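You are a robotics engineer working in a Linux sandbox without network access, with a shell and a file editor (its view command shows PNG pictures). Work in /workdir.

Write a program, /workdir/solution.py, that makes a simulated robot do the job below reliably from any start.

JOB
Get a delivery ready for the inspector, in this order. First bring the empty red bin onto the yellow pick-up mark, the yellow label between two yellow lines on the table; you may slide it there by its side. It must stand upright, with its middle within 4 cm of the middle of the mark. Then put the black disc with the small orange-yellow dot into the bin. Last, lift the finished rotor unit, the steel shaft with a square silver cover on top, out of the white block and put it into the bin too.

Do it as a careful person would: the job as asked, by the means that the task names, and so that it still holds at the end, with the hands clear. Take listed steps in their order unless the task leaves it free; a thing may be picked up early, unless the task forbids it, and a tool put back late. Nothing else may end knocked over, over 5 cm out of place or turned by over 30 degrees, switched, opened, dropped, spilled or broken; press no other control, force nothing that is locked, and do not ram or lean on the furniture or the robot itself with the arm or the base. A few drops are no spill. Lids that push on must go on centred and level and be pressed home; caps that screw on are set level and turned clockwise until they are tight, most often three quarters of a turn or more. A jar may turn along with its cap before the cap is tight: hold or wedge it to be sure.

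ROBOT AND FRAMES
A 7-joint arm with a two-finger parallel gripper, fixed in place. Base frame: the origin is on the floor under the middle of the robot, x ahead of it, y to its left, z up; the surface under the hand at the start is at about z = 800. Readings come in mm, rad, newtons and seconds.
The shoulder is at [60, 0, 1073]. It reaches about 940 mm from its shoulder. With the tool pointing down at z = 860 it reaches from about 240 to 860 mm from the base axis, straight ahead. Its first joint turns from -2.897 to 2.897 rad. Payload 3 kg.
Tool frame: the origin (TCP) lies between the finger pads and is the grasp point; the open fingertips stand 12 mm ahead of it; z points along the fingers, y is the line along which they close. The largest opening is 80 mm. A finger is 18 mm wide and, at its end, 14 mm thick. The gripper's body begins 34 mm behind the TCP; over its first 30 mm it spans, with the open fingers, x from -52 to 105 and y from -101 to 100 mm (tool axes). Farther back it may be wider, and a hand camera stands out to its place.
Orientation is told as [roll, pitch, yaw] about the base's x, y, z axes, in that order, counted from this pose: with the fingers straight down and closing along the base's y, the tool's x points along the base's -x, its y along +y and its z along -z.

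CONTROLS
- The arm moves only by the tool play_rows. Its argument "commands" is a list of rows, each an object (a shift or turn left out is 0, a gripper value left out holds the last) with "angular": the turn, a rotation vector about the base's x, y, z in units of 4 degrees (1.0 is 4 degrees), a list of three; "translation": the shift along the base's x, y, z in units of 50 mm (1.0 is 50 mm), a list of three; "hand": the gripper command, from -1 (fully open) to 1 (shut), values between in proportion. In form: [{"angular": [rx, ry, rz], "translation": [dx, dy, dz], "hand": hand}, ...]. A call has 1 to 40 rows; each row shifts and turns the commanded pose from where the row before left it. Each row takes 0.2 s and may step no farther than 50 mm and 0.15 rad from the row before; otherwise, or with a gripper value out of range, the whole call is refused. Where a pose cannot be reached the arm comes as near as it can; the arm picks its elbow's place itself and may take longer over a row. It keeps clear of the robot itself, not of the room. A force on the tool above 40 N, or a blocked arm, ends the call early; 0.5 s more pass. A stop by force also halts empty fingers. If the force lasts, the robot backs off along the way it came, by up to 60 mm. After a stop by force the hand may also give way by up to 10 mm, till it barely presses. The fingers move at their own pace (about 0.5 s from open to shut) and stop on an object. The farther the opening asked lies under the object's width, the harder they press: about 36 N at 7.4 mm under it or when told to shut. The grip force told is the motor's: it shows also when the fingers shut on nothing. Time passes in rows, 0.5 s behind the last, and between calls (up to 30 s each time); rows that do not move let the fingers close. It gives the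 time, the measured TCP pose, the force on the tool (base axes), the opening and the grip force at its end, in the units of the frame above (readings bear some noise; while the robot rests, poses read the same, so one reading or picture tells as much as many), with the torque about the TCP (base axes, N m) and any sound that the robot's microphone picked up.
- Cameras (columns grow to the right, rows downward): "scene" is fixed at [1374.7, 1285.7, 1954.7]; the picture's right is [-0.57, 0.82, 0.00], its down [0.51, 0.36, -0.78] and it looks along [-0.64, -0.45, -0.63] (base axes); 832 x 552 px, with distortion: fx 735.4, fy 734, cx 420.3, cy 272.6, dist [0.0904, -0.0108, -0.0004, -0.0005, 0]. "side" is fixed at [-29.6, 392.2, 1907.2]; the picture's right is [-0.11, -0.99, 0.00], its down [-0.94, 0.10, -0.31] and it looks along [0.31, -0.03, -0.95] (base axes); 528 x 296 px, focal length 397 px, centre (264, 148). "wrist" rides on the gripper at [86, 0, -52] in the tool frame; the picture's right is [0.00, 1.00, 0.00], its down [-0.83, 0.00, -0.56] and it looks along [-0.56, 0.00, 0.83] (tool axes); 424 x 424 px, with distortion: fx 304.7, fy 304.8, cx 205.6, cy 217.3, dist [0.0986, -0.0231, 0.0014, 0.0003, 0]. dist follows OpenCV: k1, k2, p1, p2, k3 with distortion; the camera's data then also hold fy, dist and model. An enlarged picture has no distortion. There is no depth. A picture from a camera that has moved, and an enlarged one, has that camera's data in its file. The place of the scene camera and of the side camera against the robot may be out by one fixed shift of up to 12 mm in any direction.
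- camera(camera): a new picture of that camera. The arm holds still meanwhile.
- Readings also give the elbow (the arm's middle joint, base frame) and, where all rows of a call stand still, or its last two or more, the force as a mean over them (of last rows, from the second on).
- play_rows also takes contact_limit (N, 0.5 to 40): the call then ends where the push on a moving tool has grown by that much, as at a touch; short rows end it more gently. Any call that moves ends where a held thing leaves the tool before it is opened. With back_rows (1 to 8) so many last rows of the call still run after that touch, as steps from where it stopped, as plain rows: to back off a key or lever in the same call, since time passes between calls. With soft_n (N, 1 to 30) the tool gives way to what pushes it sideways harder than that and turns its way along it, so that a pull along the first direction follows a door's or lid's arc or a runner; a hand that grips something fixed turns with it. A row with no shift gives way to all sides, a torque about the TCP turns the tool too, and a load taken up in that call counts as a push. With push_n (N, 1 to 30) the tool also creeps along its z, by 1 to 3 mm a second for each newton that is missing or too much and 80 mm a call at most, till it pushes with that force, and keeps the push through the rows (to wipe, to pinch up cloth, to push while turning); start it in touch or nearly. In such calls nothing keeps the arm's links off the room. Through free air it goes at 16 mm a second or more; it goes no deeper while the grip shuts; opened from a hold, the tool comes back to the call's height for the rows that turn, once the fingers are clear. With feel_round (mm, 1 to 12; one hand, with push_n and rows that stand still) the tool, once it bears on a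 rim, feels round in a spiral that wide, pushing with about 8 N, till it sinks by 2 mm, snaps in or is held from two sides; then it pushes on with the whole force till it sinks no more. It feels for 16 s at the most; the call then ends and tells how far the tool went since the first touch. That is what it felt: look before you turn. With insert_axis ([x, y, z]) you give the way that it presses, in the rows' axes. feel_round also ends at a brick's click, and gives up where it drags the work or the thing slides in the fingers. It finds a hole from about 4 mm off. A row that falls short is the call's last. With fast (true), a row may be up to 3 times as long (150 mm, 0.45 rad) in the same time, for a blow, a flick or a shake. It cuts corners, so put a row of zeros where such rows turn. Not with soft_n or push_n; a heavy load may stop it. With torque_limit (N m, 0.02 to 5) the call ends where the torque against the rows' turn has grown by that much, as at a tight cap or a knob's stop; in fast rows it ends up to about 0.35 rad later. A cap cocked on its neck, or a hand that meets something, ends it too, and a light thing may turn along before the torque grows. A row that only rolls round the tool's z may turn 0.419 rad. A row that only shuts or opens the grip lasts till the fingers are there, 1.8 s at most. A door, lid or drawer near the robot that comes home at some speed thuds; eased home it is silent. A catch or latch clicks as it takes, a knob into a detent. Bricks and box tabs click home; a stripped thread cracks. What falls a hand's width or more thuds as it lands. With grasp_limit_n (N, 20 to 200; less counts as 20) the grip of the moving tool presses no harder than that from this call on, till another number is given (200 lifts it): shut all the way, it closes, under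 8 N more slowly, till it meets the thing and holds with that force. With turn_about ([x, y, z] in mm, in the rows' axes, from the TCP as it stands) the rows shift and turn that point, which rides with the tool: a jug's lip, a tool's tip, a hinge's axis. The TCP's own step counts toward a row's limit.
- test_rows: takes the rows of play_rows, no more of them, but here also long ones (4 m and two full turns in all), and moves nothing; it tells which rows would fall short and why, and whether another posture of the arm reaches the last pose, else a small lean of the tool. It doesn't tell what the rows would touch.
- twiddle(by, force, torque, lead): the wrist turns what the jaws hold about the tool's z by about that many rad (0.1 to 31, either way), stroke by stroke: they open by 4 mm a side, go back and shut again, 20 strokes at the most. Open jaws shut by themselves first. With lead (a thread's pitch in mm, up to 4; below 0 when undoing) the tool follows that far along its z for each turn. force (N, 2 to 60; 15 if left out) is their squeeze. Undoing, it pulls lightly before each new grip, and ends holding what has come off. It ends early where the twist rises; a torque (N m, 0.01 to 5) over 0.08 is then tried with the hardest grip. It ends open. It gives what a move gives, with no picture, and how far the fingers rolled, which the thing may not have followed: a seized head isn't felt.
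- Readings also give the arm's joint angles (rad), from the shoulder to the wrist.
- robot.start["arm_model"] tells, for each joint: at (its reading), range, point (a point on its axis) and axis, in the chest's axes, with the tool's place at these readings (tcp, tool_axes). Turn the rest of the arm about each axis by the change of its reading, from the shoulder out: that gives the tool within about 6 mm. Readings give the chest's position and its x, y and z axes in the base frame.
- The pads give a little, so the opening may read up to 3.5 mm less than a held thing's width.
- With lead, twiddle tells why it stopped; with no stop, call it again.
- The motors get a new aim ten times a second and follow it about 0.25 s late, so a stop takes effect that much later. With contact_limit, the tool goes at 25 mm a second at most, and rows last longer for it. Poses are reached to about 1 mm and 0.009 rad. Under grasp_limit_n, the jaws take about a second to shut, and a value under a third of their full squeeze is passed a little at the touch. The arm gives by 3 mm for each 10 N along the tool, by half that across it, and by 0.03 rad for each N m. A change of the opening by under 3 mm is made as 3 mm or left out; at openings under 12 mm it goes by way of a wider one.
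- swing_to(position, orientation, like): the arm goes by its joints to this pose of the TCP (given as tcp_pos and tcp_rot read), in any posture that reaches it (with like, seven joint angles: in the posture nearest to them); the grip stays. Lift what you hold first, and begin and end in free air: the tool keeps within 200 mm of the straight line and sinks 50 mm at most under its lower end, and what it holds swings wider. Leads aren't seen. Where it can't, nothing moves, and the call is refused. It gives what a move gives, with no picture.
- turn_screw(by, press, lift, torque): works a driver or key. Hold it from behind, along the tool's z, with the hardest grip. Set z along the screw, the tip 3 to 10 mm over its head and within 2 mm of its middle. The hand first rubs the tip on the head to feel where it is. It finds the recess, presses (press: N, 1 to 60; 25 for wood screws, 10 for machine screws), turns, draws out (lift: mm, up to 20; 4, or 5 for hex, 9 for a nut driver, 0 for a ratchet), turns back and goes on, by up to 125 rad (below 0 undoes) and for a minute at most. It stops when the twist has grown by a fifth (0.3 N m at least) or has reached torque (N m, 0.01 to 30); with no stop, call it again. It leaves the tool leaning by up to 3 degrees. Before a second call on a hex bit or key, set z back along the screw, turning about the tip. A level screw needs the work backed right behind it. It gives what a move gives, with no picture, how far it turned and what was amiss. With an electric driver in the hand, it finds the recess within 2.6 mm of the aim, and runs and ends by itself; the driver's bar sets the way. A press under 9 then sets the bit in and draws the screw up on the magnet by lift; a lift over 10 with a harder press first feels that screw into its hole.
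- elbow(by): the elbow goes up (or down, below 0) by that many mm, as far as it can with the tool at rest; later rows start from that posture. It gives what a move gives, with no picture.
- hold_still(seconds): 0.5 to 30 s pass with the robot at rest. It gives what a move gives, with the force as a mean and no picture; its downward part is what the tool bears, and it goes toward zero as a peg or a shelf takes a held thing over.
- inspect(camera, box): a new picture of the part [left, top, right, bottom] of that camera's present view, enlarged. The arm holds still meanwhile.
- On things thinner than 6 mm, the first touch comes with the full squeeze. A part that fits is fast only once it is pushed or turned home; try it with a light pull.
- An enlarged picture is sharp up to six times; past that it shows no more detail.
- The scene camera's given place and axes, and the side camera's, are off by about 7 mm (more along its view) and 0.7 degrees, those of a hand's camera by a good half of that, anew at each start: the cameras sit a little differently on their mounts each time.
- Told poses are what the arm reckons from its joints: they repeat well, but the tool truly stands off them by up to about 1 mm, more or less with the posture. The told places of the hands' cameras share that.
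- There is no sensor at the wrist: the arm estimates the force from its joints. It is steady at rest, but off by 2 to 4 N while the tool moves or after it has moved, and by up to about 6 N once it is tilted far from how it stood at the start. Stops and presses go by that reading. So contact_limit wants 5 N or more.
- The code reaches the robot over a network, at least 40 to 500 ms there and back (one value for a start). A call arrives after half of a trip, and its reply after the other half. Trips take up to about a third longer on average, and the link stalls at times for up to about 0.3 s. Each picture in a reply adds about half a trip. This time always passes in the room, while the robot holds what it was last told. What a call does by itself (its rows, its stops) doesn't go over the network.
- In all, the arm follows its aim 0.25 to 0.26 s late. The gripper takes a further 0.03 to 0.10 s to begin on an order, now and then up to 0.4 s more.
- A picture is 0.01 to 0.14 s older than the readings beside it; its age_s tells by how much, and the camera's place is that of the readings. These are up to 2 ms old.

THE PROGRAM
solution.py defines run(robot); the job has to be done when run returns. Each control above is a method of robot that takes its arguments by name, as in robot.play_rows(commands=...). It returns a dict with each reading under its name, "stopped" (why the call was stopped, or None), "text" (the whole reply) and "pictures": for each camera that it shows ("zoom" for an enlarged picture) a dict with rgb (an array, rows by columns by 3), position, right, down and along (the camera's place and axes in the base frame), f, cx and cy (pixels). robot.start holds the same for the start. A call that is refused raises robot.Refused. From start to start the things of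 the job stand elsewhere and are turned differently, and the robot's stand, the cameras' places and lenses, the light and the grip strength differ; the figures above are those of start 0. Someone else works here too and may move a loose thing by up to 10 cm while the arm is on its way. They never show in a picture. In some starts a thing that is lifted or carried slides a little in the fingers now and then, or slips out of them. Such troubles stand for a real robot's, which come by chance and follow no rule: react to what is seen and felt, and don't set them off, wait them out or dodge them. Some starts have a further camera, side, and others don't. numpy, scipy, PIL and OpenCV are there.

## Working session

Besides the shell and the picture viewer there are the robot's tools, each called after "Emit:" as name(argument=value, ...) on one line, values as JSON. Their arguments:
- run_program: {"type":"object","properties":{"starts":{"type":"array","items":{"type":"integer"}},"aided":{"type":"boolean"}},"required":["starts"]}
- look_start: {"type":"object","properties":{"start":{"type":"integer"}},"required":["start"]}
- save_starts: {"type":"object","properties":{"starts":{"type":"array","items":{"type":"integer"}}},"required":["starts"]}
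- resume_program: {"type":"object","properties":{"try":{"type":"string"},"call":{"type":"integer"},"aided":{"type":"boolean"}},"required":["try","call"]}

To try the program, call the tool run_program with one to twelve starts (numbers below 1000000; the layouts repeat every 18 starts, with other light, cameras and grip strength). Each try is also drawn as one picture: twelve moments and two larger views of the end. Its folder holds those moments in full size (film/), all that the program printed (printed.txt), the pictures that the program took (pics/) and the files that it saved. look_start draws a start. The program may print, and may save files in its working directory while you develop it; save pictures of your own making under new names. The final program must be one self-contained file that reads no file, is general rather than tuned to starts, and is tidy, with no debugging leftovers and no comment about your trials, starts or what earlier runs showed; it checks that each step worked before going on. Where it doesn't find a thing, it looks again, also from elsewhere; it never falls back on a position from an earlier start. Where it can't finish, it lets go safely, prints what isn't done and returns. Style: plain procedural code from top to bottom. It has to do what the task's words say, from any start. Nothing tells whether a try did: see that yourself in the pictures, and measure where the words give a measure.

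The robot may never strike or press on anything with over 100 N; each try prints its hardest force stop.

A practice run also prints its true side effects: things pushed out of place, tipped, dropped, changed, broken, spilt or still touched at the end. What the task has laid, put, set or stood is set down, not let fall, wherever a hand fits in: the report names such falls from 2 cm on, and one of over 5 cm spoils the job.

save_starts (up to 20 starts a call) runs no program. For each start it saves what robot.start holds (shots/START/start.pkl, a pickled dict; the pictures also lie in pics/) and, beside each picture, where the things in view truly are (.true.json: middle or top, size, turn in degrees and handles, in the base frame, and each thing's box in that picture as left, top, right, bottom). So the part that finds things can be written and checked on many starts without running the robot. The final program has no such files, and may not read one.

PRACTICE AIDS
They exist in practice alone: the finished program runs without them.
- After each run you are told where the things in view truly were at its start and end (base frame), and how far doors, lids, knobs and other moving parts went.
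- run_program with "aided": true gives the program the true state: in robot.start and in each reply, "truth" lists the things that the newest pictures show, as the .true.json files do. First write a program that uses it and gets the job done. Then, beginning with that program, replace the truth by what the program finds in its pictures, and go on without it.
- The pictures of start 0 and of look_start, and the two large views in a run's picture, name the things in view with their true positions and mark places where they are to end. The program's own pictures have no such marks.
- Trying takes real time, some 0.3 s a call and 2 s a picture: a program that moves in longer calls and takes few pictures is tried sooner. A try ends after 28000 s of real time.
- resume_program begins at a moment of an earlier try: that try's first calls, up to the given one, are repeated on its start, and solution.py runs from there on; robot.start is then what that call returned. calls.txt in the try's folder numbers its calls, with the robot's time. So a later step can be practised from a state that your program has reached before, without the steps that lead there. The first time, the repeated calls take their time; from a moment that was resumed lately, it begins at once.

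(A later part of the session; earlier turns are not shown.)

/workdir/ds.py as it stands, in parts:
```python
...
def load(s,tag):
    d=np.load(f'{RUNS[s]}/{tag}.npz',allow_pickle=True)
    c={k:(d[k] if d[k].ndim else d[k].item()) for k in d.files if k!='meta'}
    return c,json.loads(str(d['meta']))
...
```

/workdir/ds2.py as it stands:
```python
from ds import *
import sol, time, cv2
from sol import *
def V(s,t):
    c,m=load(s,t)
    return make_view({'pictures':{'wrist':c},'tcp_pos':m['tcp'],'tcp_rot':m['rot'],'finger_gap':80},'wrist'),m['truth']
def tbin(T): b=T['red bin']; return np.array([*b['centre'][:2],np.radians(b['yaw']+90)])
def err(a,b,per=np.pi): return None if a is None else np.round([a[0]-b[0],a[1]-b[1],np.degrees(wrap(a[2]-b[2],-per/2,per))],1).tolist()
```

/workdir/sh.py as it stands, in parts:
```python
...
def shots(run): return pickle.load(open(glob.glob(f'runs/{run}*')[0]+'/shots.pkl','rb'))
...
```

```bash
cd /workdir; cat src/f_look.py src/g_steps.py src/h_job.py; cat dev.py
```

```text
# ---------------------------------------------------------------- looking round

def look(job):
    reply = dict(job["now"], pictures=job["robot"].camera(camera="wrist")["pictures"])
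    view = make_view(reply, "wrist")
    if job["load"] == "unit":
        place, axes = tool_pose(reply)
        hidden = np.zeros(view["free"].shape, np.uint8)
        for half, (first, last) in ((COVER_HALF + 8, (-22, 26)), (27, (-150, 0))):
            corners = [(x, y, UNIT_GRIP + z) for x in (-half, half) for y in (first, last) for z in (-half, half)]
            pixels = project(view, place + np.array(corners) @ axes.T)
            cv2.fillConvexPoly(hidden, cv2.convexHull(pixels.astype(np.int32)), 1)
        view["free"] &= hidden == 0
    return corrected(view, job["mount"])


def look_from(job, angle, distance, height, wrist, slant):
    """A view from that bearing, distance and height; it looks off the vertical by slant, toward the fingers."""
    axes = aim(angle + wrist, angle + wrist, slant - CAMERA_TILT)
    camera = at_height(SHOULDER + distance * heading(angle), height)
    travel(job, camera - axes @ CAMERA_PLACE, axes, opening=80)
    return look(job)


def look_at_bin(job, side=0):
    """A view of the whole bin: from the robot's side of it, or for a side of 1 or -1 from the right or left."""
    angle, distance = bearing(job["bin"]), radius(job["bin"])
    if side:
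        return look_from(job, angle, np.clip(distance - 60, 430, 600), 470, side * QUARTER, 0.1)
    near = np.clip(distance - 210, 260, 590)
    return look_from(job, angle, near, 430, 0.0, np.clip(np.arctan2(distance - near, 380) + 0.06, 0.3, 0.7))


def search(job, finder, name, views=(), around=None):
    """What finder gives for the first view that shows the thing: the views at hand, then new ones ever farther round."""
    for view in views:
        found = finder(view)
        if found is not None:
            return found
    around = job["ahead"] if around is None else around
    for swing in (0.0, 0.5, -0.5, 1.0, -1.0, 1.5, -1.5):
        for viewpoint in ((500, 520, QUARTER, 0.0), (350, 500, 0.0, 0.55)):
            job["views"].append(look_from(job, np.clip(around + swing, -2.2, 2.2), *viewpoint))
            found = finder(job["views"][-1])
            if found is not None:
                return found
    raise Trouble(f"the {name} is nowhere to be seen")


def middle_of(view):
    return on_level(view, view["centre"], 60)


def on_bench(point):
    return point is not None and 200 < radius(point) < 950


def bearing_of_red(reply):
    """Where the fixed cameras show the most red on the table, else where the hand is."""
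    best, most = bearing(reply["tcp_pos"]), 20
    grid = ground(SHOULDER, 900, 10, 0.6 * BIN_HEIGHT)
    for camera in set(reply["pictures"]) - {"wrist"}:
        view = make_view(reply, camera)
        red = sample(red_mask(view), project(view, grid)) * (np.linalg.norm(grid - SHOULDER, axis=2) < 920)
        amount = correlate(red, np.ones((17, 17)))
        if amount.max() > most:
            best, most = bearing(grid[peak(amount)]), amount.max()
    return best


def find_bin_again(job):
    job["bin"] = search(job, lambda view: find_bin(view, job["bin"]), "bin", [look_at_bin(job)], bearing(job["bin"]))


def survey(job):
    """Find the bin, true up the hand camera on it, then find the mark and what stands in the way."""
    job["ahead"] = angle = bearing_of_red(job["now"])
    job["views"] = [look_from(job, angle, 380, 500, 0.0, 0.52)]
    job["bin"] = search(job, find_bin, "bin", job["views"])
    for _ in range(3):
        angle, distance = bearing(job["bin"]), radius(job["bin"])
        views = [look_at_bin(job), look_from(job, angle, np.clip(distance + 20, 450, 590), 520, np.pi, 0.0)]
        spots = [find_bin(view, job["bin"]) for view in views]
        if all(spot is not None for spot in spots):
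            job["bin"] = spots[1]
            fit, misfit = fit_mount(views, spots[1])
            if misfit < 0.6 and apart(*spots) < 32:
                job["mount"], job["bin"] = fit[:6], fit[7:]
                job["views"] = [corrected(view, fit) for view in job["views"] + views]
                break
        else:
            find_bin_again(job)
    job["ahead"] = bearing(job["bin"])
    job["mark"] = search(job, lambda _: find_mark(job["views"], job["bin"]), "mark", job["views"][:1])
    job["ahead"] = bearing(job["mark"])
    job["block"], job["cover"] = search(job, lambda view: find_standing_unit(view, middle_of(view), 380), "unit",
                                        job["views"][::-1], job["ahead"] + 0.6)
    job["fixtures"] = cKDTree(find_fixtures(job["views"], job["bin"]))


# ---------------------------------------------------------------- the bin

def bin_goal(job):
    """The middle of the mark, or a little short of it where the hand could not reach the bin's floor there."""
    mark = job["mark"]
    place = to_base(mark, [0, -np.clip(radius(mark) - 800, 0, 20), 0])
    return np.array([place[0], place[1], mark[2] + QUARTER])


def outward(spot):
    """The same spot of the bin, with its x axis leading away from the robot."""
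    return np.array([spot[0], spot[1], wrap(spot[2], bearing(spot) - QUARTER, np.pi)])


def bin_is_placed(job):
    """On the mark; for the disc also square enough for the hand to fit in."""
    spot, goal = outward(job["bin"]), bin_goal(job)
    if "disc" in job["done"]:
        return apart(spot, job["mark"]) < 30
    return apart(spot, job["mark"]) < 30 and abs(wrap(spot[2] - goal[2])) < 0.35 and plan_disc_drop(job) is not None


def route_spots(corners):
    """Spots of the bin, at most 20 mm and 0.1 rad apart, along straight legs."""
    legs = [np.linspace(a, b, 2 + int(max(apart(a, b) / 20, abs(a[2] - b[2]) / 0.1)))[1:]
            for a, b in zip(corners, corners[1:]) if np.abs(a - b).max() > 1e-6]
    return np.concatenate([corners[:1]] + legs)


def pinch_pose(spot, pinch, lift):
    """The tool pose that holds the bin at spot by pinch, (x, y, yaw) in its axes; it leans out where it has to."""
    place = to_base(spot, [pinch[0], pinch[1], PINCH_HEIGHT + lift])
    lean = np.clip((overreach(place, aim(0.0)) + 4) / 200, 0, 0.2)
    return place, aim(spot[2] + pinch[2], bearing(place), lean)


def plan_bin_move(job, lift):
    """The pinch on a wall and the route to the mark that keep best clear of things and within the arm's range."""
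    start, goal, mark = np.array(job["bin"]), bin_goal(job), job["mark"]
    a, b = BIN_HALF - BIN_WALL / 2
    pinches = [(x, 0, yaw) for x in (-a, a) for yaw in (-QUARTER, QUARTER)]
    pinches += [(x, y, yaw) for x in (-60, 60) for y in (-b, b) for yaw in (0, np.pi)]
    ring = [(x * BIN_HALF[0], y * BIN_HALF[1], lift) for x in np.linspace(-1, 1, 13) for y in np.linspace(-1, 1, 9)
            if max(abs(x), abs(y)) == 1]
    hand = hand_points(PINCH_OPENING)[::2]
    x, y, _ = to_spot(mark, at_height(start, 0))
    stops = [(start + goal) / 2, to_base(mark, [0, y, 0]), to_base(mark, [0.6 * x, y, 0]),
             to_base(mark, [x, y / 2, 0]), to_base(mark, [-25, -25, 0])]
    best = np.inf, None, None, None
    for swing in wrap(goal[2] - start[2], 0, np.pi) - np.array([0, np.pi]):
        for stop in stops:
            for first, second in ((0, 1), (0, 0.3), (1, 1)):
                corners = np.array([start, [*stop[:2], start[2] + first * swing],
                                    [*goal[:2], start[2] + second * swing], [*goal[:2], start[2] + swing]])
                spots = route_spots(corners)
                room = clearance(job, np.array([to_base(spot, ring) for spot in spots]))
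                cost = np.sum(np.maximum(35 - room, 0) ** 2) / 10 + len(spots) + 8 * first
                for pinch in pinches if cost < best[0] else ():
                    poses = [pinch_pose(spot, pinch, lift) for spot in spots[::-2][::-1]]
                    poses.insert(0, pinch_pose(start, pinch, 0))
                    wrist = wrist_yaw(start[2] + pinch[2], poses[0][0]) + np.array([0, swing])
                    wrist[1] -= bearing(poses[-1][0]) - bearing(poses[0][0])
                    extra = 60 * (pinch[1] != 0) + 3 * np.abs(wrist - 0.8).sum()
                    extra += 4000 * (wrist.min() < YAW_RANGE[0] + 0.15 or wrist.max() > YAW_RANGE[1] - 0.15)
                    extra += sum(200 * np.hypot(*axes[:2, 2]) + 5 * max(overreach(place, axes), 0) for place, axes in poses)
                    if cost + extra < best[0]:
                        hand_room = clearance(job, np.array([place + hand @ axes.T for place, axes in poses]))
                        extra += np.sum(np.maximum(30 - hand_room, 0) ** 2) / 5
                        if cost + extra < best[0]:
                            best = cost + extra, pinch, spots, min(room.min(), hand_room.min())
    return best[1:]


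def same_spot(a, b):
    return apart(a, b) < 10 and abs(wrap(a[2] - b[2], -QUARTER, np.pi)) < 0.08


def bring_bin(job):
    """Pinch a wall of the bin and take it to the mark: just clear of the table while empty, else sliding."""
    lift = 0 if job["done"] else 26
    pinch, spots, room = plan_bin_move(job, lift)
    place, axes = pinch_pose(spots[0], pinch, 0)
    travel(job, at_height(place, TRAVEL_HEIGHT), axes, opening=PINCH_OPENING)
    seen = find_bin(look(job), job["bin"])
    if seen is None or not same_spot(seen, job["bin"]):
        raise Trouble("the bin is no longer where it was")
    move(job, at_height(place, BIN_HEIGHT + 25), axes)
    if not feel_to(job, place, 25, 8, axes):
        raise Trouble("the fingers met something above the bin's wall")
    if not grasp(job, "bin", 1.5, 8):
        release(job, PINCH_OPENING)
        raise Trouble("the fingers missed the bin's wall")
    move(job, *pinch_pose(spots[0], pinch, lift), speed=50)
    arrived = follow(job, [pinch_pose(spot, pinch, lift) for spot in spots[1:]], feel=15 if room < 15 and lift else None)
    feel_to(job, at_height(here(job)[0], PINCH_HEIGHT), 25, 8)
    release(job, PINCH_OPENING)
    job["bin"] = min(spots, key=lambda spot: apart(pinch_pose(spot, pinch, 0)[0], here(job)[0]))
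    if not arrived:
        raise Trouble("the bin met something on its way")


# ---------------------------------------------------------------- the disc

def fingertip_height(axes, opening):
    """How high the TCP stands when the lowest corner of the fingers touches a level."""
    return -(hand_points(opening)[:20] @ axes[2]).min()


def plan_disc_grasp(job, disc, level):
    """The pose over the disc that leaves the open hand the most room."""
    hand, best = hand_points(80), (-np.inf, None)
    for yaw in outward(job["bin"])[2] + np.arange(24) * np.pi / 12:
        wrist = wrist_yaw(yaw, disc)
        for lean in (0, -0.12, 0.12, -0.25, 0.25) if YAW_RANGE[0] + 0.2 < wrist < YAW_RANGE[1] - 0.2 else ():
            axes = aim(yaw, yaw, lean)
            place = at_height(disc, level + 2 + fingertip_height(axes, 80))
            room = min(clearance(job, place + hand @ axes.T, bin_walls(job["bin"])), -overreach(place, axes))
            merit = min(room, 25) - 25 * abs(lean) - abs(wrist + 0.6)
            if room > 2 and merit > best[0]:
                best = merit, (place, axes)
    return best[1]


def plan_disc_drop(job):
    """The pose on the bin's floor: the gripper lengthwise in the bin, its camera outside one long wall."""
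    spot, hand, best = outward(job["bin"]), hand_points(DISC_OPENING), (1.5, None)
    for side, lean, x in ((side, lean, x) for side in (1, -1) for lean in (0, 0.05, 0.1) for x in (-4, 0, 4, 8)):
        axes = aim(spot[2] - side * QUARTER, spot[2], lean)
        place = to_base(spot, [x, side * 30, BIN_FLOOR + 2 + fingertip_height(axes, DISC_OPENING)])
        room = min(clearance(job, place + hand @ axes.T, bin_walls(spot)), 4 - overreach(place, axes))
        if room + side - 30 * lean > best[0]:
            best = room + side - 30 * lean, (place, axes, side)
    return best[1]


def set_down(job, place, slack):
    """Lower the load until it rests about at place; False if it meets something more than slack above."""
    return feel_to(job, place + UP * slack, 25, 8) and (feel_to(job, place - UP * 3, 10, 6) or True)


def find_loose_disc(view):
    disc = find_disc(view, middle_of(view), 400)
    return disc if on_bench(disc) else None


def pick_disc(job):
    """Take the disc from the table; gives the pose in which it was gripped."""
    if job["disc"] is None:
        job["disc"] = search(job, find_loose_disc, "disc", job["views"][::-1], job["ahead"] + 0.6)
    for _ in range(3):
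        pose = plan_disc_grasp(job, job["disc"], 0)
        if pose is None:
            raise Trouble("there is no room for the hand at the disc")
        travel(job, at_height(pose[0], TRAVEL_HEIGHT), pose[1], opening=80)
        before, job["disc"] = job["disc"], search(job, find_loose_disc, "disc", [look(job)], bearing(job["disc"]))
        if apart(before, job["disc"]) < 5 and apart(here(job)[0], before) < 60:
            break
    else:
        raise Trouble("the disc does not stay in one place")
    place, axes = at_height(job["disc"], pose[0][2] - TABLE), pose[1]
    move(job, place + UP * 60, axes)
    if not feel_to(job, place, 25, 7, axes):
        raise Trouble("the hand met something above the disc")
    if not grasp(job, "disc", 54, 63):
        release(job, 80)
        raise Trouble("the fingers missed the disc")
    return place, axes


def put_disc(job):
    place, axes = pick_disc(job)
    drop, drop_axes, side = plan_disc_drop(job)
    beside = drop + 90 * heading(outward(job["bin"])[2] + side * QUARTER)
    travel(job, at_height(beside, TRAVEL_HEIGHT), drop_axes)
    seen = find_bin(look(job), job["bin"])
    if seen is not None and same_spot(seen, job["bin"]):
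        move(job, within_reach(at_height(beside, BIN_HEIGHT + 30), drop_axes), drop_axes)
        move(job, at_height(drop, BIN_HEIGHT + 30), drop_axes, speed=120)
        if set_down(job, drop, 12):
            return release(job, DISC_OPENING)
    travel(job, at_height(place, TRAVEL_HEIGHT), axes)
    move(job, place + UP * 60, axes)
    set_down(job, place, 12)
    release(job, 80)
    raise Trouble("the bin is no longer where it was")


# ---------------------------------------------------------------- the rotor unit

def unit_axes(toward, tilt):
    """Tool axes for the unit held by its cover's edge, tilted from upright; its tip trails the heading."""
    return aim(toward - QUARTER, toward, QUARTER - tilt)


def pivot_pose(tip, toward, tilt):
    """The tool pose in which the held unit's tip rests at that point."""
    axes = unit_axes(toward, tilt)
    return tip + UP * TIP_RADIUS * np.sin(tilt) - axes @ [0, -UNIT_LENGTH, UNIT_GRIP], axes


def lift_unit_from_block(job):
    """Pinch the cover's edge with a level hand, draw the unit up and tilt it until it hangs under the fingers."""
    toward = wrap(job["block"][2], job["mark"][2] + 1.5 * QUARTER, QUARTER)
    forward, level = heading(toward), unit_axes(toward, 0)
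    travel(job, at_height(job["cover"], 290) - 50 * forward, unit_axes(toward, QUARTER), opening=UNIT_OPENING)
    found = find_standing_unit(look(job), job["cover"], 130)
    if found is None:
        raise Trouble("the unit is no longer where it was")
    job["block"], job["cover"] = found
    place = at_height(job["cover"], COVER_LOW + 8) - UNIT_GRIP * forward
    move(job, place - 70 * forward + UP * 120)
    move(job, place - 60 * forward + UP * 60, level)
    move(job, place - 45 * forward, level, speed=120)
    if not (feel_to(job, place, 25, 8, level) and grasp(job, "unit", 14, 32)):
        release(job, UNIT_OPENING)
        move(job, place - 60 * forward, level, speed=50)
        raise Trouble("the fingers missed the unit's cover")
    move(job, place + UP * 78, level, speed=50)
    job["cover"] = None
    move(job, at_height(place - 30 * forward, UNIT_TRAVEL_HEIGHT), unit_axes(toward, CARRY_TILT), speed=100)


def lay_unit(job, tip, toward):
    """Land the tip, lower the cover about it as far as the arm reaches, and let go. False if it lands too high."""
    place, axes = pivot_pose(tip, toward, LANDING_TILT)
    move(job, at_height(place, UNIT_TRAVEL_HEIGHT - 10), axes, speed=120)
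    if not set_down(job, place + UP * 2, 15):
        rise(job, UNIT_TRAVEL_HEIGHT)
        return False
    tip = tip + UP * (here(job)[0][2] - place[2])
    poses = [pivot_pose(tip, toward, tilt) for tilt in np.linspace(LANDING_TILT, LYING_TILT, 12)]
    follow(job, poses[:1] + [pose for pose in poses[1:] if overreach(*pose) < -2], feel=12)
    release(job, UNIT_OPENING - 6)
    place, axes = here(job)
    move(job, place - 45 * axes[:, 2], speed=50)
    return True


def put_unit(job):
    lift_unit_from_block(job)
    spot = outward(job["bin"])
    side = -np.sign(to_spot(spot, job["disc"])[1])
    if not lay_unit(job, to_base(spot, [-89, side * 18, BIN_FLOOR]), spot[2]):
        raise Trouble("the unit does not go into the bin")


# ---------------------------------------------------------------- the job

def check_bin(job):
    """Look where the bin stands and what lies in it."""
    view = look_at_bin(job)
    job["bin"] = search(job, lambda v: find_bin(v, job["bin"]), "bin", [view], bearing(job["bin"]))
    disc = find_disc(view, job["bin"], 120, BIN_FLOOR)
    if disc is not None and np.all(np.abs(to_spot(job["bin"], disc)[:2]) < BIN_HALF):
        job["disc"] = disc
        job["done"].add("disc")


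def run(robot):
    job = {"robot": robot, "now": robot.start, "mount": np.zeros(6), "load": None, "disc": None, "done": set()}
    survey(job)
    for attempt in range(10):
        try:
            if attempt:
                check_bin(job)
            if not bin_is_placed(job):
                bring_bin(job)
            elif "disc" not in job["done"]:
                put_disc(job)
            elif "unit" not in job["done"]:
                put_unit(job)
                job["done"].add("unit")
            else:
                print("Done.")
                return
        except Trouble as trouble:
            print(trouble)
            if job["load"] or "unit" in str(trouble) and job["cover"] is None:
                return


# ---- development wrapper
_run = run
def run(robot):
    import pickle, sys, traceback, time
    log = open('log.txt', 'w'); last = {}; shots = []; state = dict(robot.start)
    class W:
        Refused = robot.Refused; start = robot.start
        def __getattr__(s, name):
            def call(**kw):
                r0 = getattr(robot, name)(**kw); state.update({'stopped': None, **r0}); r = dict(state)
                st = [f.name for f in traceback.extract_stack()[:-1]]; st = [n for n in st[st.index('run'):] if n not in ('run', 'follow', 'move', 'call')]
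                print(f"{r['clock']:.1f} {'>'.join(st)} {name if name != 'play_rows' else len(kw['commands'])} p{[round(x) for x in r['tcp_pos']]} F{r['wrist_force']} g{r['finger_gap']}/{r['finger_force']:.0f} {(r['stopped'] or '').replace('the force on the tool changed by as much as was asked','TOUCH').replace('stopped in ','')[:50]} {'REACH' if 'out of reach' in r['text'] else ''} {' '.join(l for l in r['text'].splitlines() if l.startswith('heard'))[:80]}", file=log)
                tr = r0.get('truth')
                for t in ((tr['things'] if isinstance(tr, dict) else tr) if tr else []):
                    if t['name'] in ('red bin', 'test disc', 'pressed rotor unit', 'white unit stand'):
                        k = (t['centre'], t.get('yaw'), t.get('tilt'))
                        if last.get(t['name']) != k: print('      TRUE', t['name'], *k, file=log)
                        last[t['name']] = k
                if name == 'camera': shots.append({**{k: v for k, v in r.items() if k != 'text'}, 'stack': st, 'job': {k: (v.copy() if hasattr(v, 'copy') else v) for k, v in _job().items() if k not in ('robot', 'now', 'views', 'fixtures')}})
                log.flush(); return r0
            return call
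    def _job():
        f = sys._getframe()
        while f and 'job' not in f.f_locals: f = f.f_back
        return f.f_locals['job'] if f else {}
    try: _run(W())
    except Exception: print(traceback.format_exc()[-900:])
    finally: pickle.dump(shots, open('shots.pkl', 'wb')); log.close()
```

```bash
cd /workdir; cat rep.py lg.py sh.py t5.py; python rep.py 016; ls runs
```

```text
import sys,glob,re
# events of a batch: rep.py 016
for f in sorted(glob.glob(f'runs/{sys.argv[1]}_*'),key=lambda f:int(f.split('start')[1])):
    L=open(f+'/log.txt').read().splitlines(); forces=[int(m.group(1)) for l in L for m in [re.search(r'grasp .*/(\d+)',l)] if m]
    print(f[5:],'grip',max(forces or [0]),'end',L and [l for l in L if l[0]!=' '][-1].split()[0],'|',open(f+'/printed.txt').read().strip().replace('\n','; ')[-400:])
    for l in L:
        if 'left the tool' in l or 'passed its' in l or 'heard' in l or 'REACH' in l or 'blocked' in l: print('     ',re.sub(r'\.0\b','',l).replace(', ',',')[:170])
import sys,glob,re
# compact log: lg.py RUN t0 t1
f=glob.glob(f'runs/{sys.argv[1]}')[0]; t0=float(sys.argv[2]) if len(sys.argv)>2 else 0; t1=float(sys.argv[3]) if len(sys.argv)>3 else 1e9; t=0; out=[]
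for l in open(f+'/log.txt'):
    if not l.startswith(' '): t=float(l.split()[0])
    if t0<=t<=t1:
        l=re.sub(r'\.0\b','',l.strip()).replace(', ',',').replace('look_at_bin>','').replace('look_from>','').replace('pressed rotor ','').replace('test ','').replace('red ','').replace('lift_unit_from_block','lift')
        if l.startswith('TRUE'): out[-1:]=[(out[-1] if out else '')+' |'+l[4:]]
        elif ' camera ' in l: out[-1:]=[(out[-1] if out else '')+' CAM']
        else: out.append(l)
print('\n'.join(out))
import pickle,sys,glob
from ds2 import *
def shots(run): return pickle.load(open(glob.glob(f'runs/{run}*')[0]+'/shots.pkl','rb'))
def SV(r):
    job=dict(r['job'],now=r,robot=type('R',(),{'camera':staticmethod(lambda camera:r)})); return look(job)
if __name__=='__main__':
    S=shots(sys.argv[1]); idx=[int(a) for a in sys.argv[2:]] or range(min(len(S),15)); ims=[]
    for i in idx:
        im=np.array(S[i]['pictures']['wrist']['rgb']).copy(); f=SV(S[i])['free']; im[f&~ndimage.binary_erosion(f)]=(255,0,255)
        cv2.putText(im,f"{i} {S[i]['clock']:.0f}s {S[i]['stack'][0]}",(5,418),0,0.6,(0,255,0),2); ims.append(im)
    sheet(ims,min(5,len(ims)),sc=0.8 if len(ims)>4 else 1)
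from ds2 import *
import pickle,os
# offline planning on all layouts, with the true places
for s in range(18):
    T={}
    for c in ('scene','wrist','side'):
        for x in json.load(open(f'shots/{s}/pics/000_{c}.true.json'))['things']: T[x['name']]=x
    m=T['yellow pick-up mark']; ms=np.array([*m['top'][:2],np.radians(m['yaw'])]); u=T['pressed rotor unit']['centre']
    fx=[(x,y,0) for x in range(160,320,10) for y in range(-180,50,10)]+[(x,y,0) for x in range(-450,-355,10) for y in range(-195,-100,10)]
    job=dict(mark=ms,bin=tbin(T),block=np.array([u[0],u[1],ms[2]]),cover=np.array([u[0],u[1],ms[2]]),fixtures=cKDTree(to_base(ms,fx)[:,:2]),done=set())
    t0=time.time(); pinch,spots,room=plan_bin_move(job,26); t1=time.time()
    L=lambda p:(to_spot(ms,at_height(p,0))[:2].round().tolist(),round(np.degrees(p[2]-spots[-1][2])))
    ps=[pinch_pose(q,pinch,26) for q in spots]
    job['bin']=spots[-1]; d=plan_disc_drop(job); g=plan_disc_grasp(job,np.array(T['test disc']['centre']),0)
    st=pickle.load(open(f'shots/{s}/start.pkl','rb'))
    print(s,f'{t1-t0:.1f}s','pinch',np.round(pinch,1),len(spots),L(spots[0]),L(spots[len(spots)//2]),'room',room.round(),'lean',round(max(np.degrees(np.arccos(-a[2,2])) for _,a in ps),1),
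      '| drop',to_spot(outward(job['bin']),d[0]).round(),round(np.degrees(np.arccos(-d[1][2,2]))),overreach(*d[:2]).round(),clearance(job,d[0]+hand_points(72)@d[1].T,bin_walls(job['bin'])).round(),
      '| grasp',round(np.degrees(wrist_yaw(tilt_and_yaw(g[1])[1],g[0]))),round(np.degrees(np.arccos(-g[1][2,2]))),clearance(job,g[0]+hand_points(80)@g[1].T).round(),'| red',round(bearing_of_red(st)-bearing(spots[0]),2))
016_start2 grip 25 end 133.0 | the fingers met something above the bin's wall; Done.
016_start5 grip 28 end 173.1 | the disc slipped out of the fingers; the disc slipped out of the fingers; Done.
      62.5 put_disc>travel>rise 10 p[188,494,868] F[-0.4,0.4,-2.5] g0/19 row 5: the held thing left the tool; the commanded  
      82 put_disc>travel>rise 10 p[188,496,882] F[-1.1,0.2,-1.1] g0/21 row 7: the held thing left the tool; the commanded  
016_start11 grip 24 end 234.7 | 
016_start15 grip 26 end 272.4 | the disc slipped out of the fingers; the fingers missed the disc; the disc slipped out of the fingers; the fingers missed the disc; the disc slipped out of the fingers; the disc slipped out of the fingers; the disc slipped out of the fingers
      64.3 put_disc>travel 15 p[374,684,1015] F[-0.3,-2.3,0.1] g0/18 row 14: the held thing left the tool; the commande  heard: thud
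      91.6 put_disc>pick_disc>grasp 1 p[340,673,823] F[0.1,-2,0.5] g8/0 row 1: the force on the tool passed its limit at 4  
      115.1 put_disc>travel>rise 10 p[354,689,872] F[0.1,-2.2,-0.2] g5.9/1 row 6: the held thing left the tool; the commanded  
      156.5 put_disc>travel>rise 10 p[362,708,925] F[-0.5,-2.6,-0.6] g8.8/0 row 10: the held thing left the tool; the commande  heard: thud
      173.7 put_disc>travel>rise 10 p[361,708,866] F[-1.2,-0.5,-1.1] g0/19 row 5: the held thing left the tool; the commanded  
      194.9 put_disc>travel>rise 3 p[362,710,987] F[-1.5,-1.5,-0.7] g0/19 row 3: the held thing left the tool; the commanded  heard: thud
002_start17
003_start17
004_start0
005_start0
005_start9
006_start0
007_start0
008_start0
009_start0
010_start13
011_start1
011_start10
011_start12
011_start16
011_start17
011_start2
011_start5
011_start6
012_start0
012_start2
012_start5
013_start0
014_start0
014_start5
015_start5
016_start11
016_start15
016_start2
016_start5
```

```bash
cd /workdir; python lg.py 016_start15 0 400 | head -230 | cut -c1-170
```

```text
2.1 survey>travel 7 p[381,332,1242] F[0.3,-2.5,-1.5] g80/0 | bin [355,321,850] -57 0 | disc [49,440,806] 35 0 | unit [170,575,886] -45 0 CAM
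4.1 survey>travel 4 p[287,252,1168] F[0.4,-1.7,1.5] g80/0 CAM
11.2 survey>travel 30 p[336,302,1228] F[-2.7,-0.2,0.4] g80/0 CAM
17.8 survey>search>travel 11 p[25,500,1228] F[0.6,-1.7,0.8] g80/0 | white unit stand [170,575,834] -45 0 CAM
22.2 bring_bin>travel 13 p[256,258,1016] F[0.5,-1.8,0.3] g44/0 CAM
24 bring_bin 3 p[254,258,925] F[-1.3,-2,-0.4] g44/0
27 bring_bin>feel_to 11 p[256,258,875] F[-2,-2.6,-1.2] g44/0
28.1 bring_bin>grasp 1 p[256,259,875] F[-1.1,-1.3,-1.3] g3.8/26 | bin [354,319,850] -57 0
29.6 bring_bin 3 p[255,258,900] F[-1.2,-1.1,-1.9] g3.8/26 | bin [354,319,874] -58 1
35 bring_bin 23 p[430,557,901] F[-0.4,-2,-5] g4/26 | bin [512,638,875] -45 1
36.9 bring_bin>feel_to 6 p[429,556,875] F[0.6,-2,-2.3] g3.8/26 | bin [512,637,850] -45 0
39.2 bring_bin>release 7 p[430,557,875] F[-0.7,-2.8,1.3] g44.3/0 | bin [512,638,850] -45 0
41 check_bin>travel>rise 5 p[430,557,925] F[0.5,-0.4,-0.6] g44.3/0
42.3 check_bin>travel>rise 3 p[430,557,1014] F[0.9,-3.1,-1.8] g44.3/0
45.5 check_bin>travel 12 p[439,536,1175] F[1.1,-0.9,-0.9] g80/0 CAM
49.7 put_disc>pick_disc>travel 13 p[45,438,1015] F[-1.7,-2.1,-1.8] g80/0 CAM
51.7 put_disc>pick_disc 4 p[47,439,875] F[-1.5,-2.7,-0.2] g80/0
55.1 put_disc>pick_disc>feel_to 13 p[47,440,814] F[0.1,-0.8,-0.2] g80/0
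56.7 put_disc>pick_disc>grasp 1 p[47,439,814] F[-1.2,-2.8,2.1] g59.8/26 | disc [48,441,806] 35 0
59.5 put_disc>travel>rise 10 p[47,439,925] F[-0.4,-0.6,-2.6] g59.8/26 | disc [48,441,917] 35 0
60.8 put_disc>travel>rise 3 p[48,439,1014] F[0.4,-1.6,-2.9] g59.8/26 | disc [49,440,1007] 35 0
64.3 put_disc>travel 15 p[374,684,1015] F[-0.3,-2.3,0.1] g0/18 row 14: the held thing left the tool; the commande  heard: thud | disc [342,670,806] -58 0
67.7 check_bin>travel 13 p[438,535,1176] F[0.5,-2,0.6] g79.7/0 CAM
71.6 put_disc>pick_disc>travel 13 p[47,438,1015] F[1.1,-1.4,-0.6] g79.7/0 CAM
77.1 put_disc>pick_disc>search>travel 21 p[3,499,1229] F[-2.3,-3,0.5] g79.7/0 CAM
84.8 put_disc>pick_disc>travel 32 p[340,668,1014] F[0.1,-2.7,-0.2] g79.7/0 CAM
87 put_disc>pick_disc 4 p[339,671,876] F[-0.9,-0.9,0.7] g79.7/0
90.3 put_disc>pick_disc>feel_to 13 p[340,674,822] F[-1,-1.5,0.2] g79.7/0
91.6 put_disc>pick_disc>grasp 1 p[340,673,823] F[0.1,-2,0.5] g8/0 row 1: the force on the tool passed its limit at 4 | disc [356,687,806] -59 0
92.9 put_disc>pick_disc>release 1 p[339,674,823] F[0.2,-1.1,2.2] g79.4/0 | disc [356,688,806] -60 0
95.5 check_bin>travel>rise 9 p[339,673,924] F[0.1,0.1,0.3] g79.4/0
96.8 check_bin>travel>rise 3 p[339,673,1015] F[0.4,-1.5,-0.3] g79.4/0
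100.5 check_bin>travel 14 p[439,535,1176] F[0.4,-1.9,-0.1] g79.4/0 CAM
103.8 put_disc>pick_disc>travel 10 p[339,672,1015] F[-1.3,-1.1,-0.5] g79.4/0 CAM
106.3 put_disc>pick_disc>travel 6 p[352,688,1014] F[-0.4,-1.9,-0.5] g79.4/0 CAM
108.4 put_disc>pick_disc 4 p[353,690,877] F[0.2,-1.8,2.6] g79.4/0
111.7 put_disc>pick_disc>feel_to 13 p[354,689,814] F[0.8,-2.3,0] g79.4/0
113.3 put_disc>pick_disc>grasp 1 p[354,690,814] F[-0.9,-0.8,1.5] g59.5/26
115.1 put_disc>travel>rise 10 p[354,689,872] F[0.1,-2.2,-0.2] g5.9/1 row 6: the held thing left the tool; the commanded | disc [357,688,806] -58 0
116.8 check_bin>travel>rise 5 p[354,689,925] F[0.3,0,1.1] g0/20
118.1 check_bin>travel>rise 3 p[353,689,1015] F[-1,-1.2,1.5] g0/20
121.5 check_bin>travel 13 p[438,535,1176] F[-0.2,-3.2,0.2] g79.7/0 CAM
125.3 put_disc>pick_disc>travel 12 p[354,690,1016] F[-2.1,-3.5,-0.4] g79.7/0 CAM
127.3 put_disc>pick_disc 4 p[354,690,877] F[-1.6,-1.6,1.5] g79.7/0
130.7 put_disc>pick_disc>feel_to 13 p[354,693,823] F[0.2,-3.1,0.2] g79.7/0
132 put_disc>pick_disc>grasp 1 p[354,692,823] F[-0.8,-3.6,13] g0/19 | disc [365,707,806] -61 0
133.9 put_disc>pick_disc>release 1 p[354,692,823] F[0.4,-1.5,-1.2] g80/0 | disc [364,706,806] -61 0
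136.4 check_bin>travel>rise 9 p[353,690,916] F[-2.3,-1,-1.3] g80/0
137.7 check_bin>travel>rise 3 p[353,690,1014] F[0.6,-0.1,-0.6] g80/0
140.9 check_bin>travel 12 p[438,535,1176] F[-0.4,-1.9,-1] g80/0 CAM
144.9 put_disc>pick_disc>travel 13 p[354,691,1015] F[-0.6,-2,-0.4] g80/0 CAM
146.5 put_disc>pick_disc>travel 1 p[361,706,1016] F[-2.4,-0.6,-1.2] g80/0 CAM
148.5 put_disc>pick_disc 4 p[362,707,873] F[-0.7,-0.1,2.2] g80/0
151.7 put_disc>pick_disc>feel_to 12 p[362,707,815] F[-0.3,-0.5,-0.4] g80/0
153.5 put_disc>pick_disc>grasp 1 p[362,708,814] F[-1.2,-2.4,0.6] g59.5/26 | disc [364,707,806] -61 0
156.5 put_disc>travel>rise 10 p[362,708,925] F[-0.5,-2.6,-0.6] g8.8/0 row 10: the held thing left the tool; the commande  heard: thud | disc [364,706,806] -84 0
157.9 check_bin>travel>rise 3 p[362,707,1014] F[0.4,-0.2,-1.2] g0/20
161.1 check_bin>travel 12 p[438,535,1177] F[-2,-2.8,-0.4] g80/0 CAM
164.9 put_disc>pick_disc>travel 12 p[361,708,1015] F[-0.4,-2.2,-1.5] g80/0 CAM
167 put_disc>pick_disc 4 p[361,709,875] F[-0.7,-1.8,1.6] g80/0
170.3 put_disc>pick_disc>feel_to 13 p[361,708,813] F[-0.8,-1,0.2] g80/0
171.9 put_disc>pick_disc>grasp 1 p[361,708,813] F[0,-0.1,-0.3] g59.4/26
173.7 put_disc>travel>rise 10 p[361,708,866] F[-1.2,-0.5,-1.1] g0/19 row 5: the held thing left the tool; the commanded | disc [365,708,806] -83 0
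175.4 check_bin>travel>rise 5 p[361,708,925] F[0.5,-1.8,0] g0/19
176.8 check_bin>travel>rise 3 p[362,708,1015] F[-1,-2.6,-0.9] g0/20
180.1 check_bin>travel 12 p[438,535,1175] F[-0.5,-1.8,-0.9] g80/0 CAM
183.9 put_disc>pick_disc>travel 12 p[361,709,1015] F[-0.4,-0.1,-0.4] g80/0 CAM
186.2 put_disc>pick_disc 4 p[361,710,874] F[1.1,-2.4,-0.3] g80/0
189.3 put_disc>pick_disc>feel_to 12 p[361,710,815] F[0,-0.5,-1.4] g80/0
190.9 put_disc>pick_disc>grasp 1 p[361,710,814] F[0.1,-0.8,-1.7] g59.4/26
193.7 put_disc>travel>rise 10 p[362,710,924] F[-0.9,-2.2,-2.1] g59.4/26 | disc [365,708,916] -83 0
194.9 put_disc>travel>rise 3 p[362,710,987] F[-1.5,-1.5,-0.7] g0/19 row 3: the held thing left the tool; the commanded  heard: thud | disc [365,708,806] -80 0
195.9 check_bin>travel>rise 1 p[362,710,1015] F[-0.9,-1.7,-0.8] g0/19
199 check_bin>travel 12 p[437,535,1176] F[0.5,-4,-1.1] g79.7/0 CAM
202.8 put_disc>pick_disc>travel 12 p[362,711,1016] F[0.1,-2.2,-0.7] g79.7/0 CAM
205 put_disc>pick_disc 4 p[363,709,874] F[-0.6,-2.9,0.4] g79.7/0
208.2 put_disc>pick_disc>feel_to 12 p[363,708,813] F[-1.1,-0.7,0.1] g79.7/0
209.8 put_disc>pick_disc>grasp 1 p[363,708,813] F[-0.8,-0.7,0.7] g59.2/26
212.6 put_disc>travel>rise 10 p[363,708,926] F[1,-0.1,-3.5] g59.2/26 | disc [365,707,918] -80 0
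214.1 put_disc>travel>rise 3 p[363,708,1015] F[-0.7,-1.3,-0.4] g59.2/26 | disc [365,708,1007] -80 0
215.4 put_disc>travel 3 p[412,694,1016] F[-0.5,0.2,-1.1] g59.2/26 | disc [413,693,1008] -95 0 CAM | disc [413,693,1007] -95 0
217.4 put_disc 3 p[419,706,930] F[0,-0.7,-1.4] g59.2/26 | disc [420,704,922] -95 1
219 put_disc 4 p[492,661,929] F[-1.4,0.1,-1.8] g59.2/26 | disc [493,659,922] -96 0
223.8 put_disc>set_down>feel_to 20 p[491,661,829] F[-1,-1.6,-1.9] g59.2/26 | disc [492,659,821] -96 0
226.1 put_disc>set_down>feel_to 7 p[492,662,818] F[0.1,-0.7,-1.3] g59.2/26 row 7: TOUCH; the commanded pose now lies on the r | disc [494,660,810] -96 0
227.8 put_disc>release 3 p[492,662,818] F[-1.1,-1.1,0.1] g72.2/0
230.4 check_bin>travel>rise 9 p[492,662,924] F[-2.1,-1.8,0.8] g72.2/0
231.9 check_bin>travel>rise 3 p[486,653,1016] F[-1,0.1,1.9] g72.2/0
235.4 check_bin>travel 14 p[439,535,1175] F[-1,-0.4,1.1] g80/0 CAM
238.1 put_unit>lift>travel 7 p[204,537,1090] F[0.4,-1,-0.3] g50/0 CAM
240 put_unit>lift 2 p[240,504,1068] F[-1.3,-0.6,0.6] g50/0
243.3 put_unit>lift 13 p[232,510,1009] F[0.1,-3.2,-0.3] g50/0
244.7 put_unit>lift 3 p[222,522,948] F[-1.4,-2.7,0.9] g50/0
247.4 put_unit>lift>feel_to 10 p[192,552,948] F[1.5,-5.5,0.5] g49.9/0 | unit [170,576,886] -45 0
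249 put_unit>lift>grasp 1 p[190,553,947] F[1.2,-4.3,2] g24/26 | unit [169,576,886] -45 1
251.3 put_unit>lift 8 p[189,554,1026] F[0.2,-2.5,-11.6] g24.1/26 | unit [168,578,965] -45 1
253.7 put_unit>lift 8 p[212,533,1047] F[-1.2,-2.2,-8.7] g23.9/26 | unit [229,518,982] -45 48
258.6 put_unit>lay_unit 20 p[532,632,1033] F[-1.6,-1.9,-10.3] g23.9/26 | unit [509,608,972] -133 57
263.5 put_unit>lay_unit>set_down>feel_to 21 p[531,632,933] F[-0.3,1.2,-10.8] g23.9/26 | unit [509,607,872] -134 58
266 put_unit>lay_unit>set_down>feel_to 9 p[532,633,915] F[0.9,-0.8,-11.7] g23.9/26 | unit [510,608,855] -134 58
269.2 put_unit>lay_unit 12 p[551,652,880] F[-0.7,-0.4,-5.4] g24/26 | unit [517,616,833] -135 76
270.7 put_unit>lay_unit>release 4 p[551,653,880] F[-0.7,-3.4,1.2] g43.4/0 | unit [517,615,831] -138 77
272.4 put_unit>lay_unit 5 p[543,644,923] F[-0.5,-1.2,0.2] g43.4/0
```

```bash
cd /workdir; ls runs/016_start15; grep -n "" runs/016_start15/calls.txt | sed -n '24,40p' | cut -c1-260; python - <<'E'
import pickle,numpy as np
S=pickle.load(open('runs/016_start15/shots.pkl','rb'))
print([k for k in S[0]])
for i,r in enumerate(S):
    if 80<r['clock']<210: print(i,r['clock'],r['stack'][:2],np.round(r['tcp_pos']),r['tcp_rot'],r.get('joint_angles') or r.get('joints'))
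E
```

```text
calls.txt
film
film.png
log.txt
pics
printed.txt
shots.pkl
solution.py
24:24 51.7 s play_rows
25:25 55.1 s play_rows
26:26 56.7 s play_rows
27:27 59.5 s play_rows
28:28 60.8 s play_rows
29:29 64.3 s play_rows
30:30 67.7 s play_rows
31:31 67.9 s camera
32:32 71.6 s play_rows
33:33 71.9 s camera
34:34 77.1 s play_rows
35:35 77.3 s camera
36:36 84.8 s play_rows
37:37 85.1 s camera
38:38 87.0 s play_rows
39:39 90.3 s play_rows
40:40 91.6 s play_rows
['stopped', 'clock', 'tcp_pos', 'tcp_rot', 'wrist_force', 'ft_torque', 'finger_gap', 'finger_force', 'joint angles', 'elbow', 'chest position', 'chest axes', 'truth', 'pictures', 'arm_model', "joints allow a turn about the tool's z of", 'taken', 'stack', 'job']
10 84.8 ['put_disc', 'pick_disc'] [ 340.  668. 1014.] [-0.002, -0.246, -0.522] None
11 100.5 ['check_bin', 'look_at_bin'] [ 439.  535. 1176.] [0.002, 0.028, 0.956] None
12 103.8 ['put_disc', 'pick_disc'] [ 339.  672. 1015.] [-0.004, -0.255, -0.007] None
13 106.3 ['put_disc', 'pick_disc'] [ 352.  688. 1014.] [0.007, -0.114, -0.522] None
14 121.5 ['check_bin', 'look_at_bin'] [ 438.  535. 1176.] [0.003, 0.031, 0.96] None
15 125.3 ['put_disc', 'pick_disc'] [ 354.  690. 1016.] [0.0, -0.252, -0.269] None
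16 140.9 ['check_bin', 'look_at_bin'] [ 438.  535. 1176.] [-0.003, 0.021, 0.96] None
17 144.9 ['put_disc', 'pick_disc'] [ 354.  691. 1015.] [0.003, -0.114, -0.529] None
18 146.5 ['put_disc', 'pick_disc'] [ 361.  706. 1016.] [0.0, 0.002, -0.522] None
19 161.1 ['check_bin', 'look_at_bin'] [ 438.  535. 1177.] [0.002, 0.03, 0.958] None
20 164.9 ['put_disc', 'pick_disc'] [ 361.  708. 1015.] [-0.007, -0.004, -0.531] None
21 180.1 ['check_bin', 'look_at_bin'] [ 438.  535. 1175.] [0.0, 0.028, 0.96] None
22 183.9 ['put_disc', 'pick_disc'] [ 361.  709. 1015.] [0.0, 0.002, -0.53] None
23 199.0 ['check_bin', 'look_at_bin'] [ 437.  535. 1176.] [0.002, 0.026, 0.96] None
24 202.8 ['put_disc', 'pick_disc'] [ 362.  711. 1016.] [-0.002, 0.0, -0.527] None
```

```bash
cd /workdir; python lg.py 016_start11 0 110 | cut -c1-170
```

```text
2.9 survey>travel 11 p[210,437,1241] F[-0.8,-0.3,0] g79.9/0 | bin [310,766,850] -123 0 | disc [150,459,806] -71 0 | unit [51,765,886] -45 0 CAM
5.1 survey>travel 6 p[272,642,1179] F[-1.1,-0.6,-0.5] g79.9/0 | white unit stand [51,765,834] -45 0 CAM
11.8 survey>travel 29 p[231,520,1228] F[-2.3,1.6,-0.1] g79.9/0 CAM
22.2 survey>search>travel 16 p[30,501,1230] F[0.4,0.1,1.8] g79.9/0 CAM
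27.2 bring_bin>travel 14 p[406,700,1014] F[1,0.3,-0.6] g44/0 CAM
28.8 bring_bin 3 p[408,704,926] F[0.5,1.1,0.4] g44/0
31.7 bring_bin>feel_to 11 p[407,704,875] F[0.1,-0.4,1.5] g44/0
32.7 bring_bin>grasp 1 p[408,704,874] F[-1.2,-1.6,1.7] g3.9/23
33.9 bring_bin 3 p[407,704,900] F[-1.1,0.8,-3.3] g4.1/23 | bin [310,765,875] -123 1
43 bring_bin 23 p[452,580,903] F[0.2,0.6,1.2] g3.9/23 | bin [535,661,850] 135 0
44.2 bring_bin>feel_to 6 p[452,580,903] F[-1,0.1,-1] g3.9/23 row 3: TOUCH; the commanded pose now lies on the r | bin [535,660,850] 135 0
46.6 bring_bin>release 7 p[452,580,902] F[-0.5,-0.1,0.2] g43.7/0
47.7 check_bin>travel>rise 2 p[453,580,926] F[0.6,-0.8,0.1] g43.7/0
48.9 check_bin>travel>rise 3 p[453,580,1014] F[0.7,1.6,-0.7] g43.7/0
51.7 check_bin>travel 11 p[454,549,1178] F[-0.1,0.8,0.2] g79.7/0 CAM
55.3 bring_bin>travel 11 p[454,581,1015] F[0.6,0.1,1.6] g43.7/0 CAM
56.8 bring_bin 3 p[454,580,926] F[-0.9,0.1,0.8] g43.7/0
59.7 bring_bin>feel_to 11 p[455,580,875] F[1,-0.8,0.7] g43.7/0
60.7 bring_bin>grasp 1 p[455,580,875] F[0.4,-0.7,0.7] g3.9/23 | bin [536,662,850] 135 0
61.9 bring_bin 3 p[454,581,903] F[0.2,-1.9,2.7] g3.6/22 | bin [535,663,850] 135 0
62.9 bring_bin 2 p[453,580,903] F[-0.6,1.2,3.3] g3.9/23 | bin [534,661,850] 135 0
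64 bring_bin>feel_to 6 p[453,580,903] F[0,0.1,-1] g3.9/23 row 2: TOUCH; the commanded pose now lies on the r | bin [534,661,850] 134 0
66.4 bring_bin>release 7 p[453,580,902] F[0.9,0.4,-0.1] g43.7/0
67.5 check_bin>travel>rise 2 p[453,579,925] F[0.7,1.1,-0.6] g43.7/0
68.7 check_bin>travel>rise 3 p[452,579,1016] F[-0.7,0.4,-0.3] g43.7/0
71.5 check_bin>travel 11 p[454,550,1178] F[-0.5,0.7,-0.9] g79.7/0 CAM
74.8 bring_bin>travel 11 p[452,581,1015] F[-0.2,0.9,1.6] g43.7/0 CAM
76.3 bring_bin 3 p[453,582,925] F[-0.3,1,1.4] g43.7/0
79.1 bring_bin>feel_to 11 p[452,582,875] F[0.1,1.7,1.1] g43.7/0
80.2 bring_bin>grasp 1 p[452,582,875] F[-1,1.5,0.4] g3.9/23 | bin [535,662,850] 134 0
81.4 bring_bin 3 p[452,582,903] F[-0.9,-0.2,2.1] g3.6/23 | bin [535,662,850] 135 0
82.4 bring_bin 2 p[452,581,903] F[0.2,2.6,4.6] g3.9/23 | bin [535,661,850] 135 0
83.5 bring_bin>feel_to 6 p[452,580,903] F[-0.8,0.9,-0.8] g3.9/23 row 2: TOUCH; the commanded pose now lies on the r | bin [535,660,850] 135 0
86 bring_bin>release 7 p[452,580,902] F[-0.8,1.5,-0.9] g43.7/0
87 check_bin>travel>rise 2 p[452,580,926] F[-0.5,0.2,0.1] g43.7/0
88.2 check_bin>travel>rise 3 p[452,579,1015] F[0.3,1,-0.1] g43.7/0
91.1 check_bin>travel 11 p[454,550,1177] F[0.4,1,-1.4] g79.7/0 CAM
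94.5 bring_bin>travel 11 p[454,579,1014] F[-0.3,0.4,2] g43.7/0 CAM
96 bring_bin 3 p[454,580,926] F[0.7,-0.3,0.6] g43.7/0
98.9 bring_bin>feel_to 11 p[453,579,875] F[-0.4,0.8,1.1] g43.7/0
100.1 bring_bin>grasp 1 p[453,580,874] F[-0.6,1.3,0.3] g3.9/23 | bin [535,661,850] 135 0
101.4 bring_bin 3 p[454,580,901] F[1.8,0.9,-3.3] g4.1/23 | bin [536,661,875] 135 1
102.5 bring_bin 2 p[452,579,901] F[1.2,1,-3.4] g4.1/23 | bin [533,661,876] 135 1
104.3 bring_bin>feel_to 6 p[452,579,875] F[1.7,0.1,-2.2] g3.9/23 | bin [533,660,851] 135 0
106.5 bring_bin>release 7 p[452,580,875] F[-0.3,-0.3,0.9] g43.5/0 | bin [533,660,850] 135 0
108.1 check_bin>travel>rise 5 p[452,579,926] F[1.1,-0.2,-0.8] g43.5/0
109.4 check_bin>travel>rise 3 p[452,580,1014] F[-0.5,0.1,-1] g43.5/0
```

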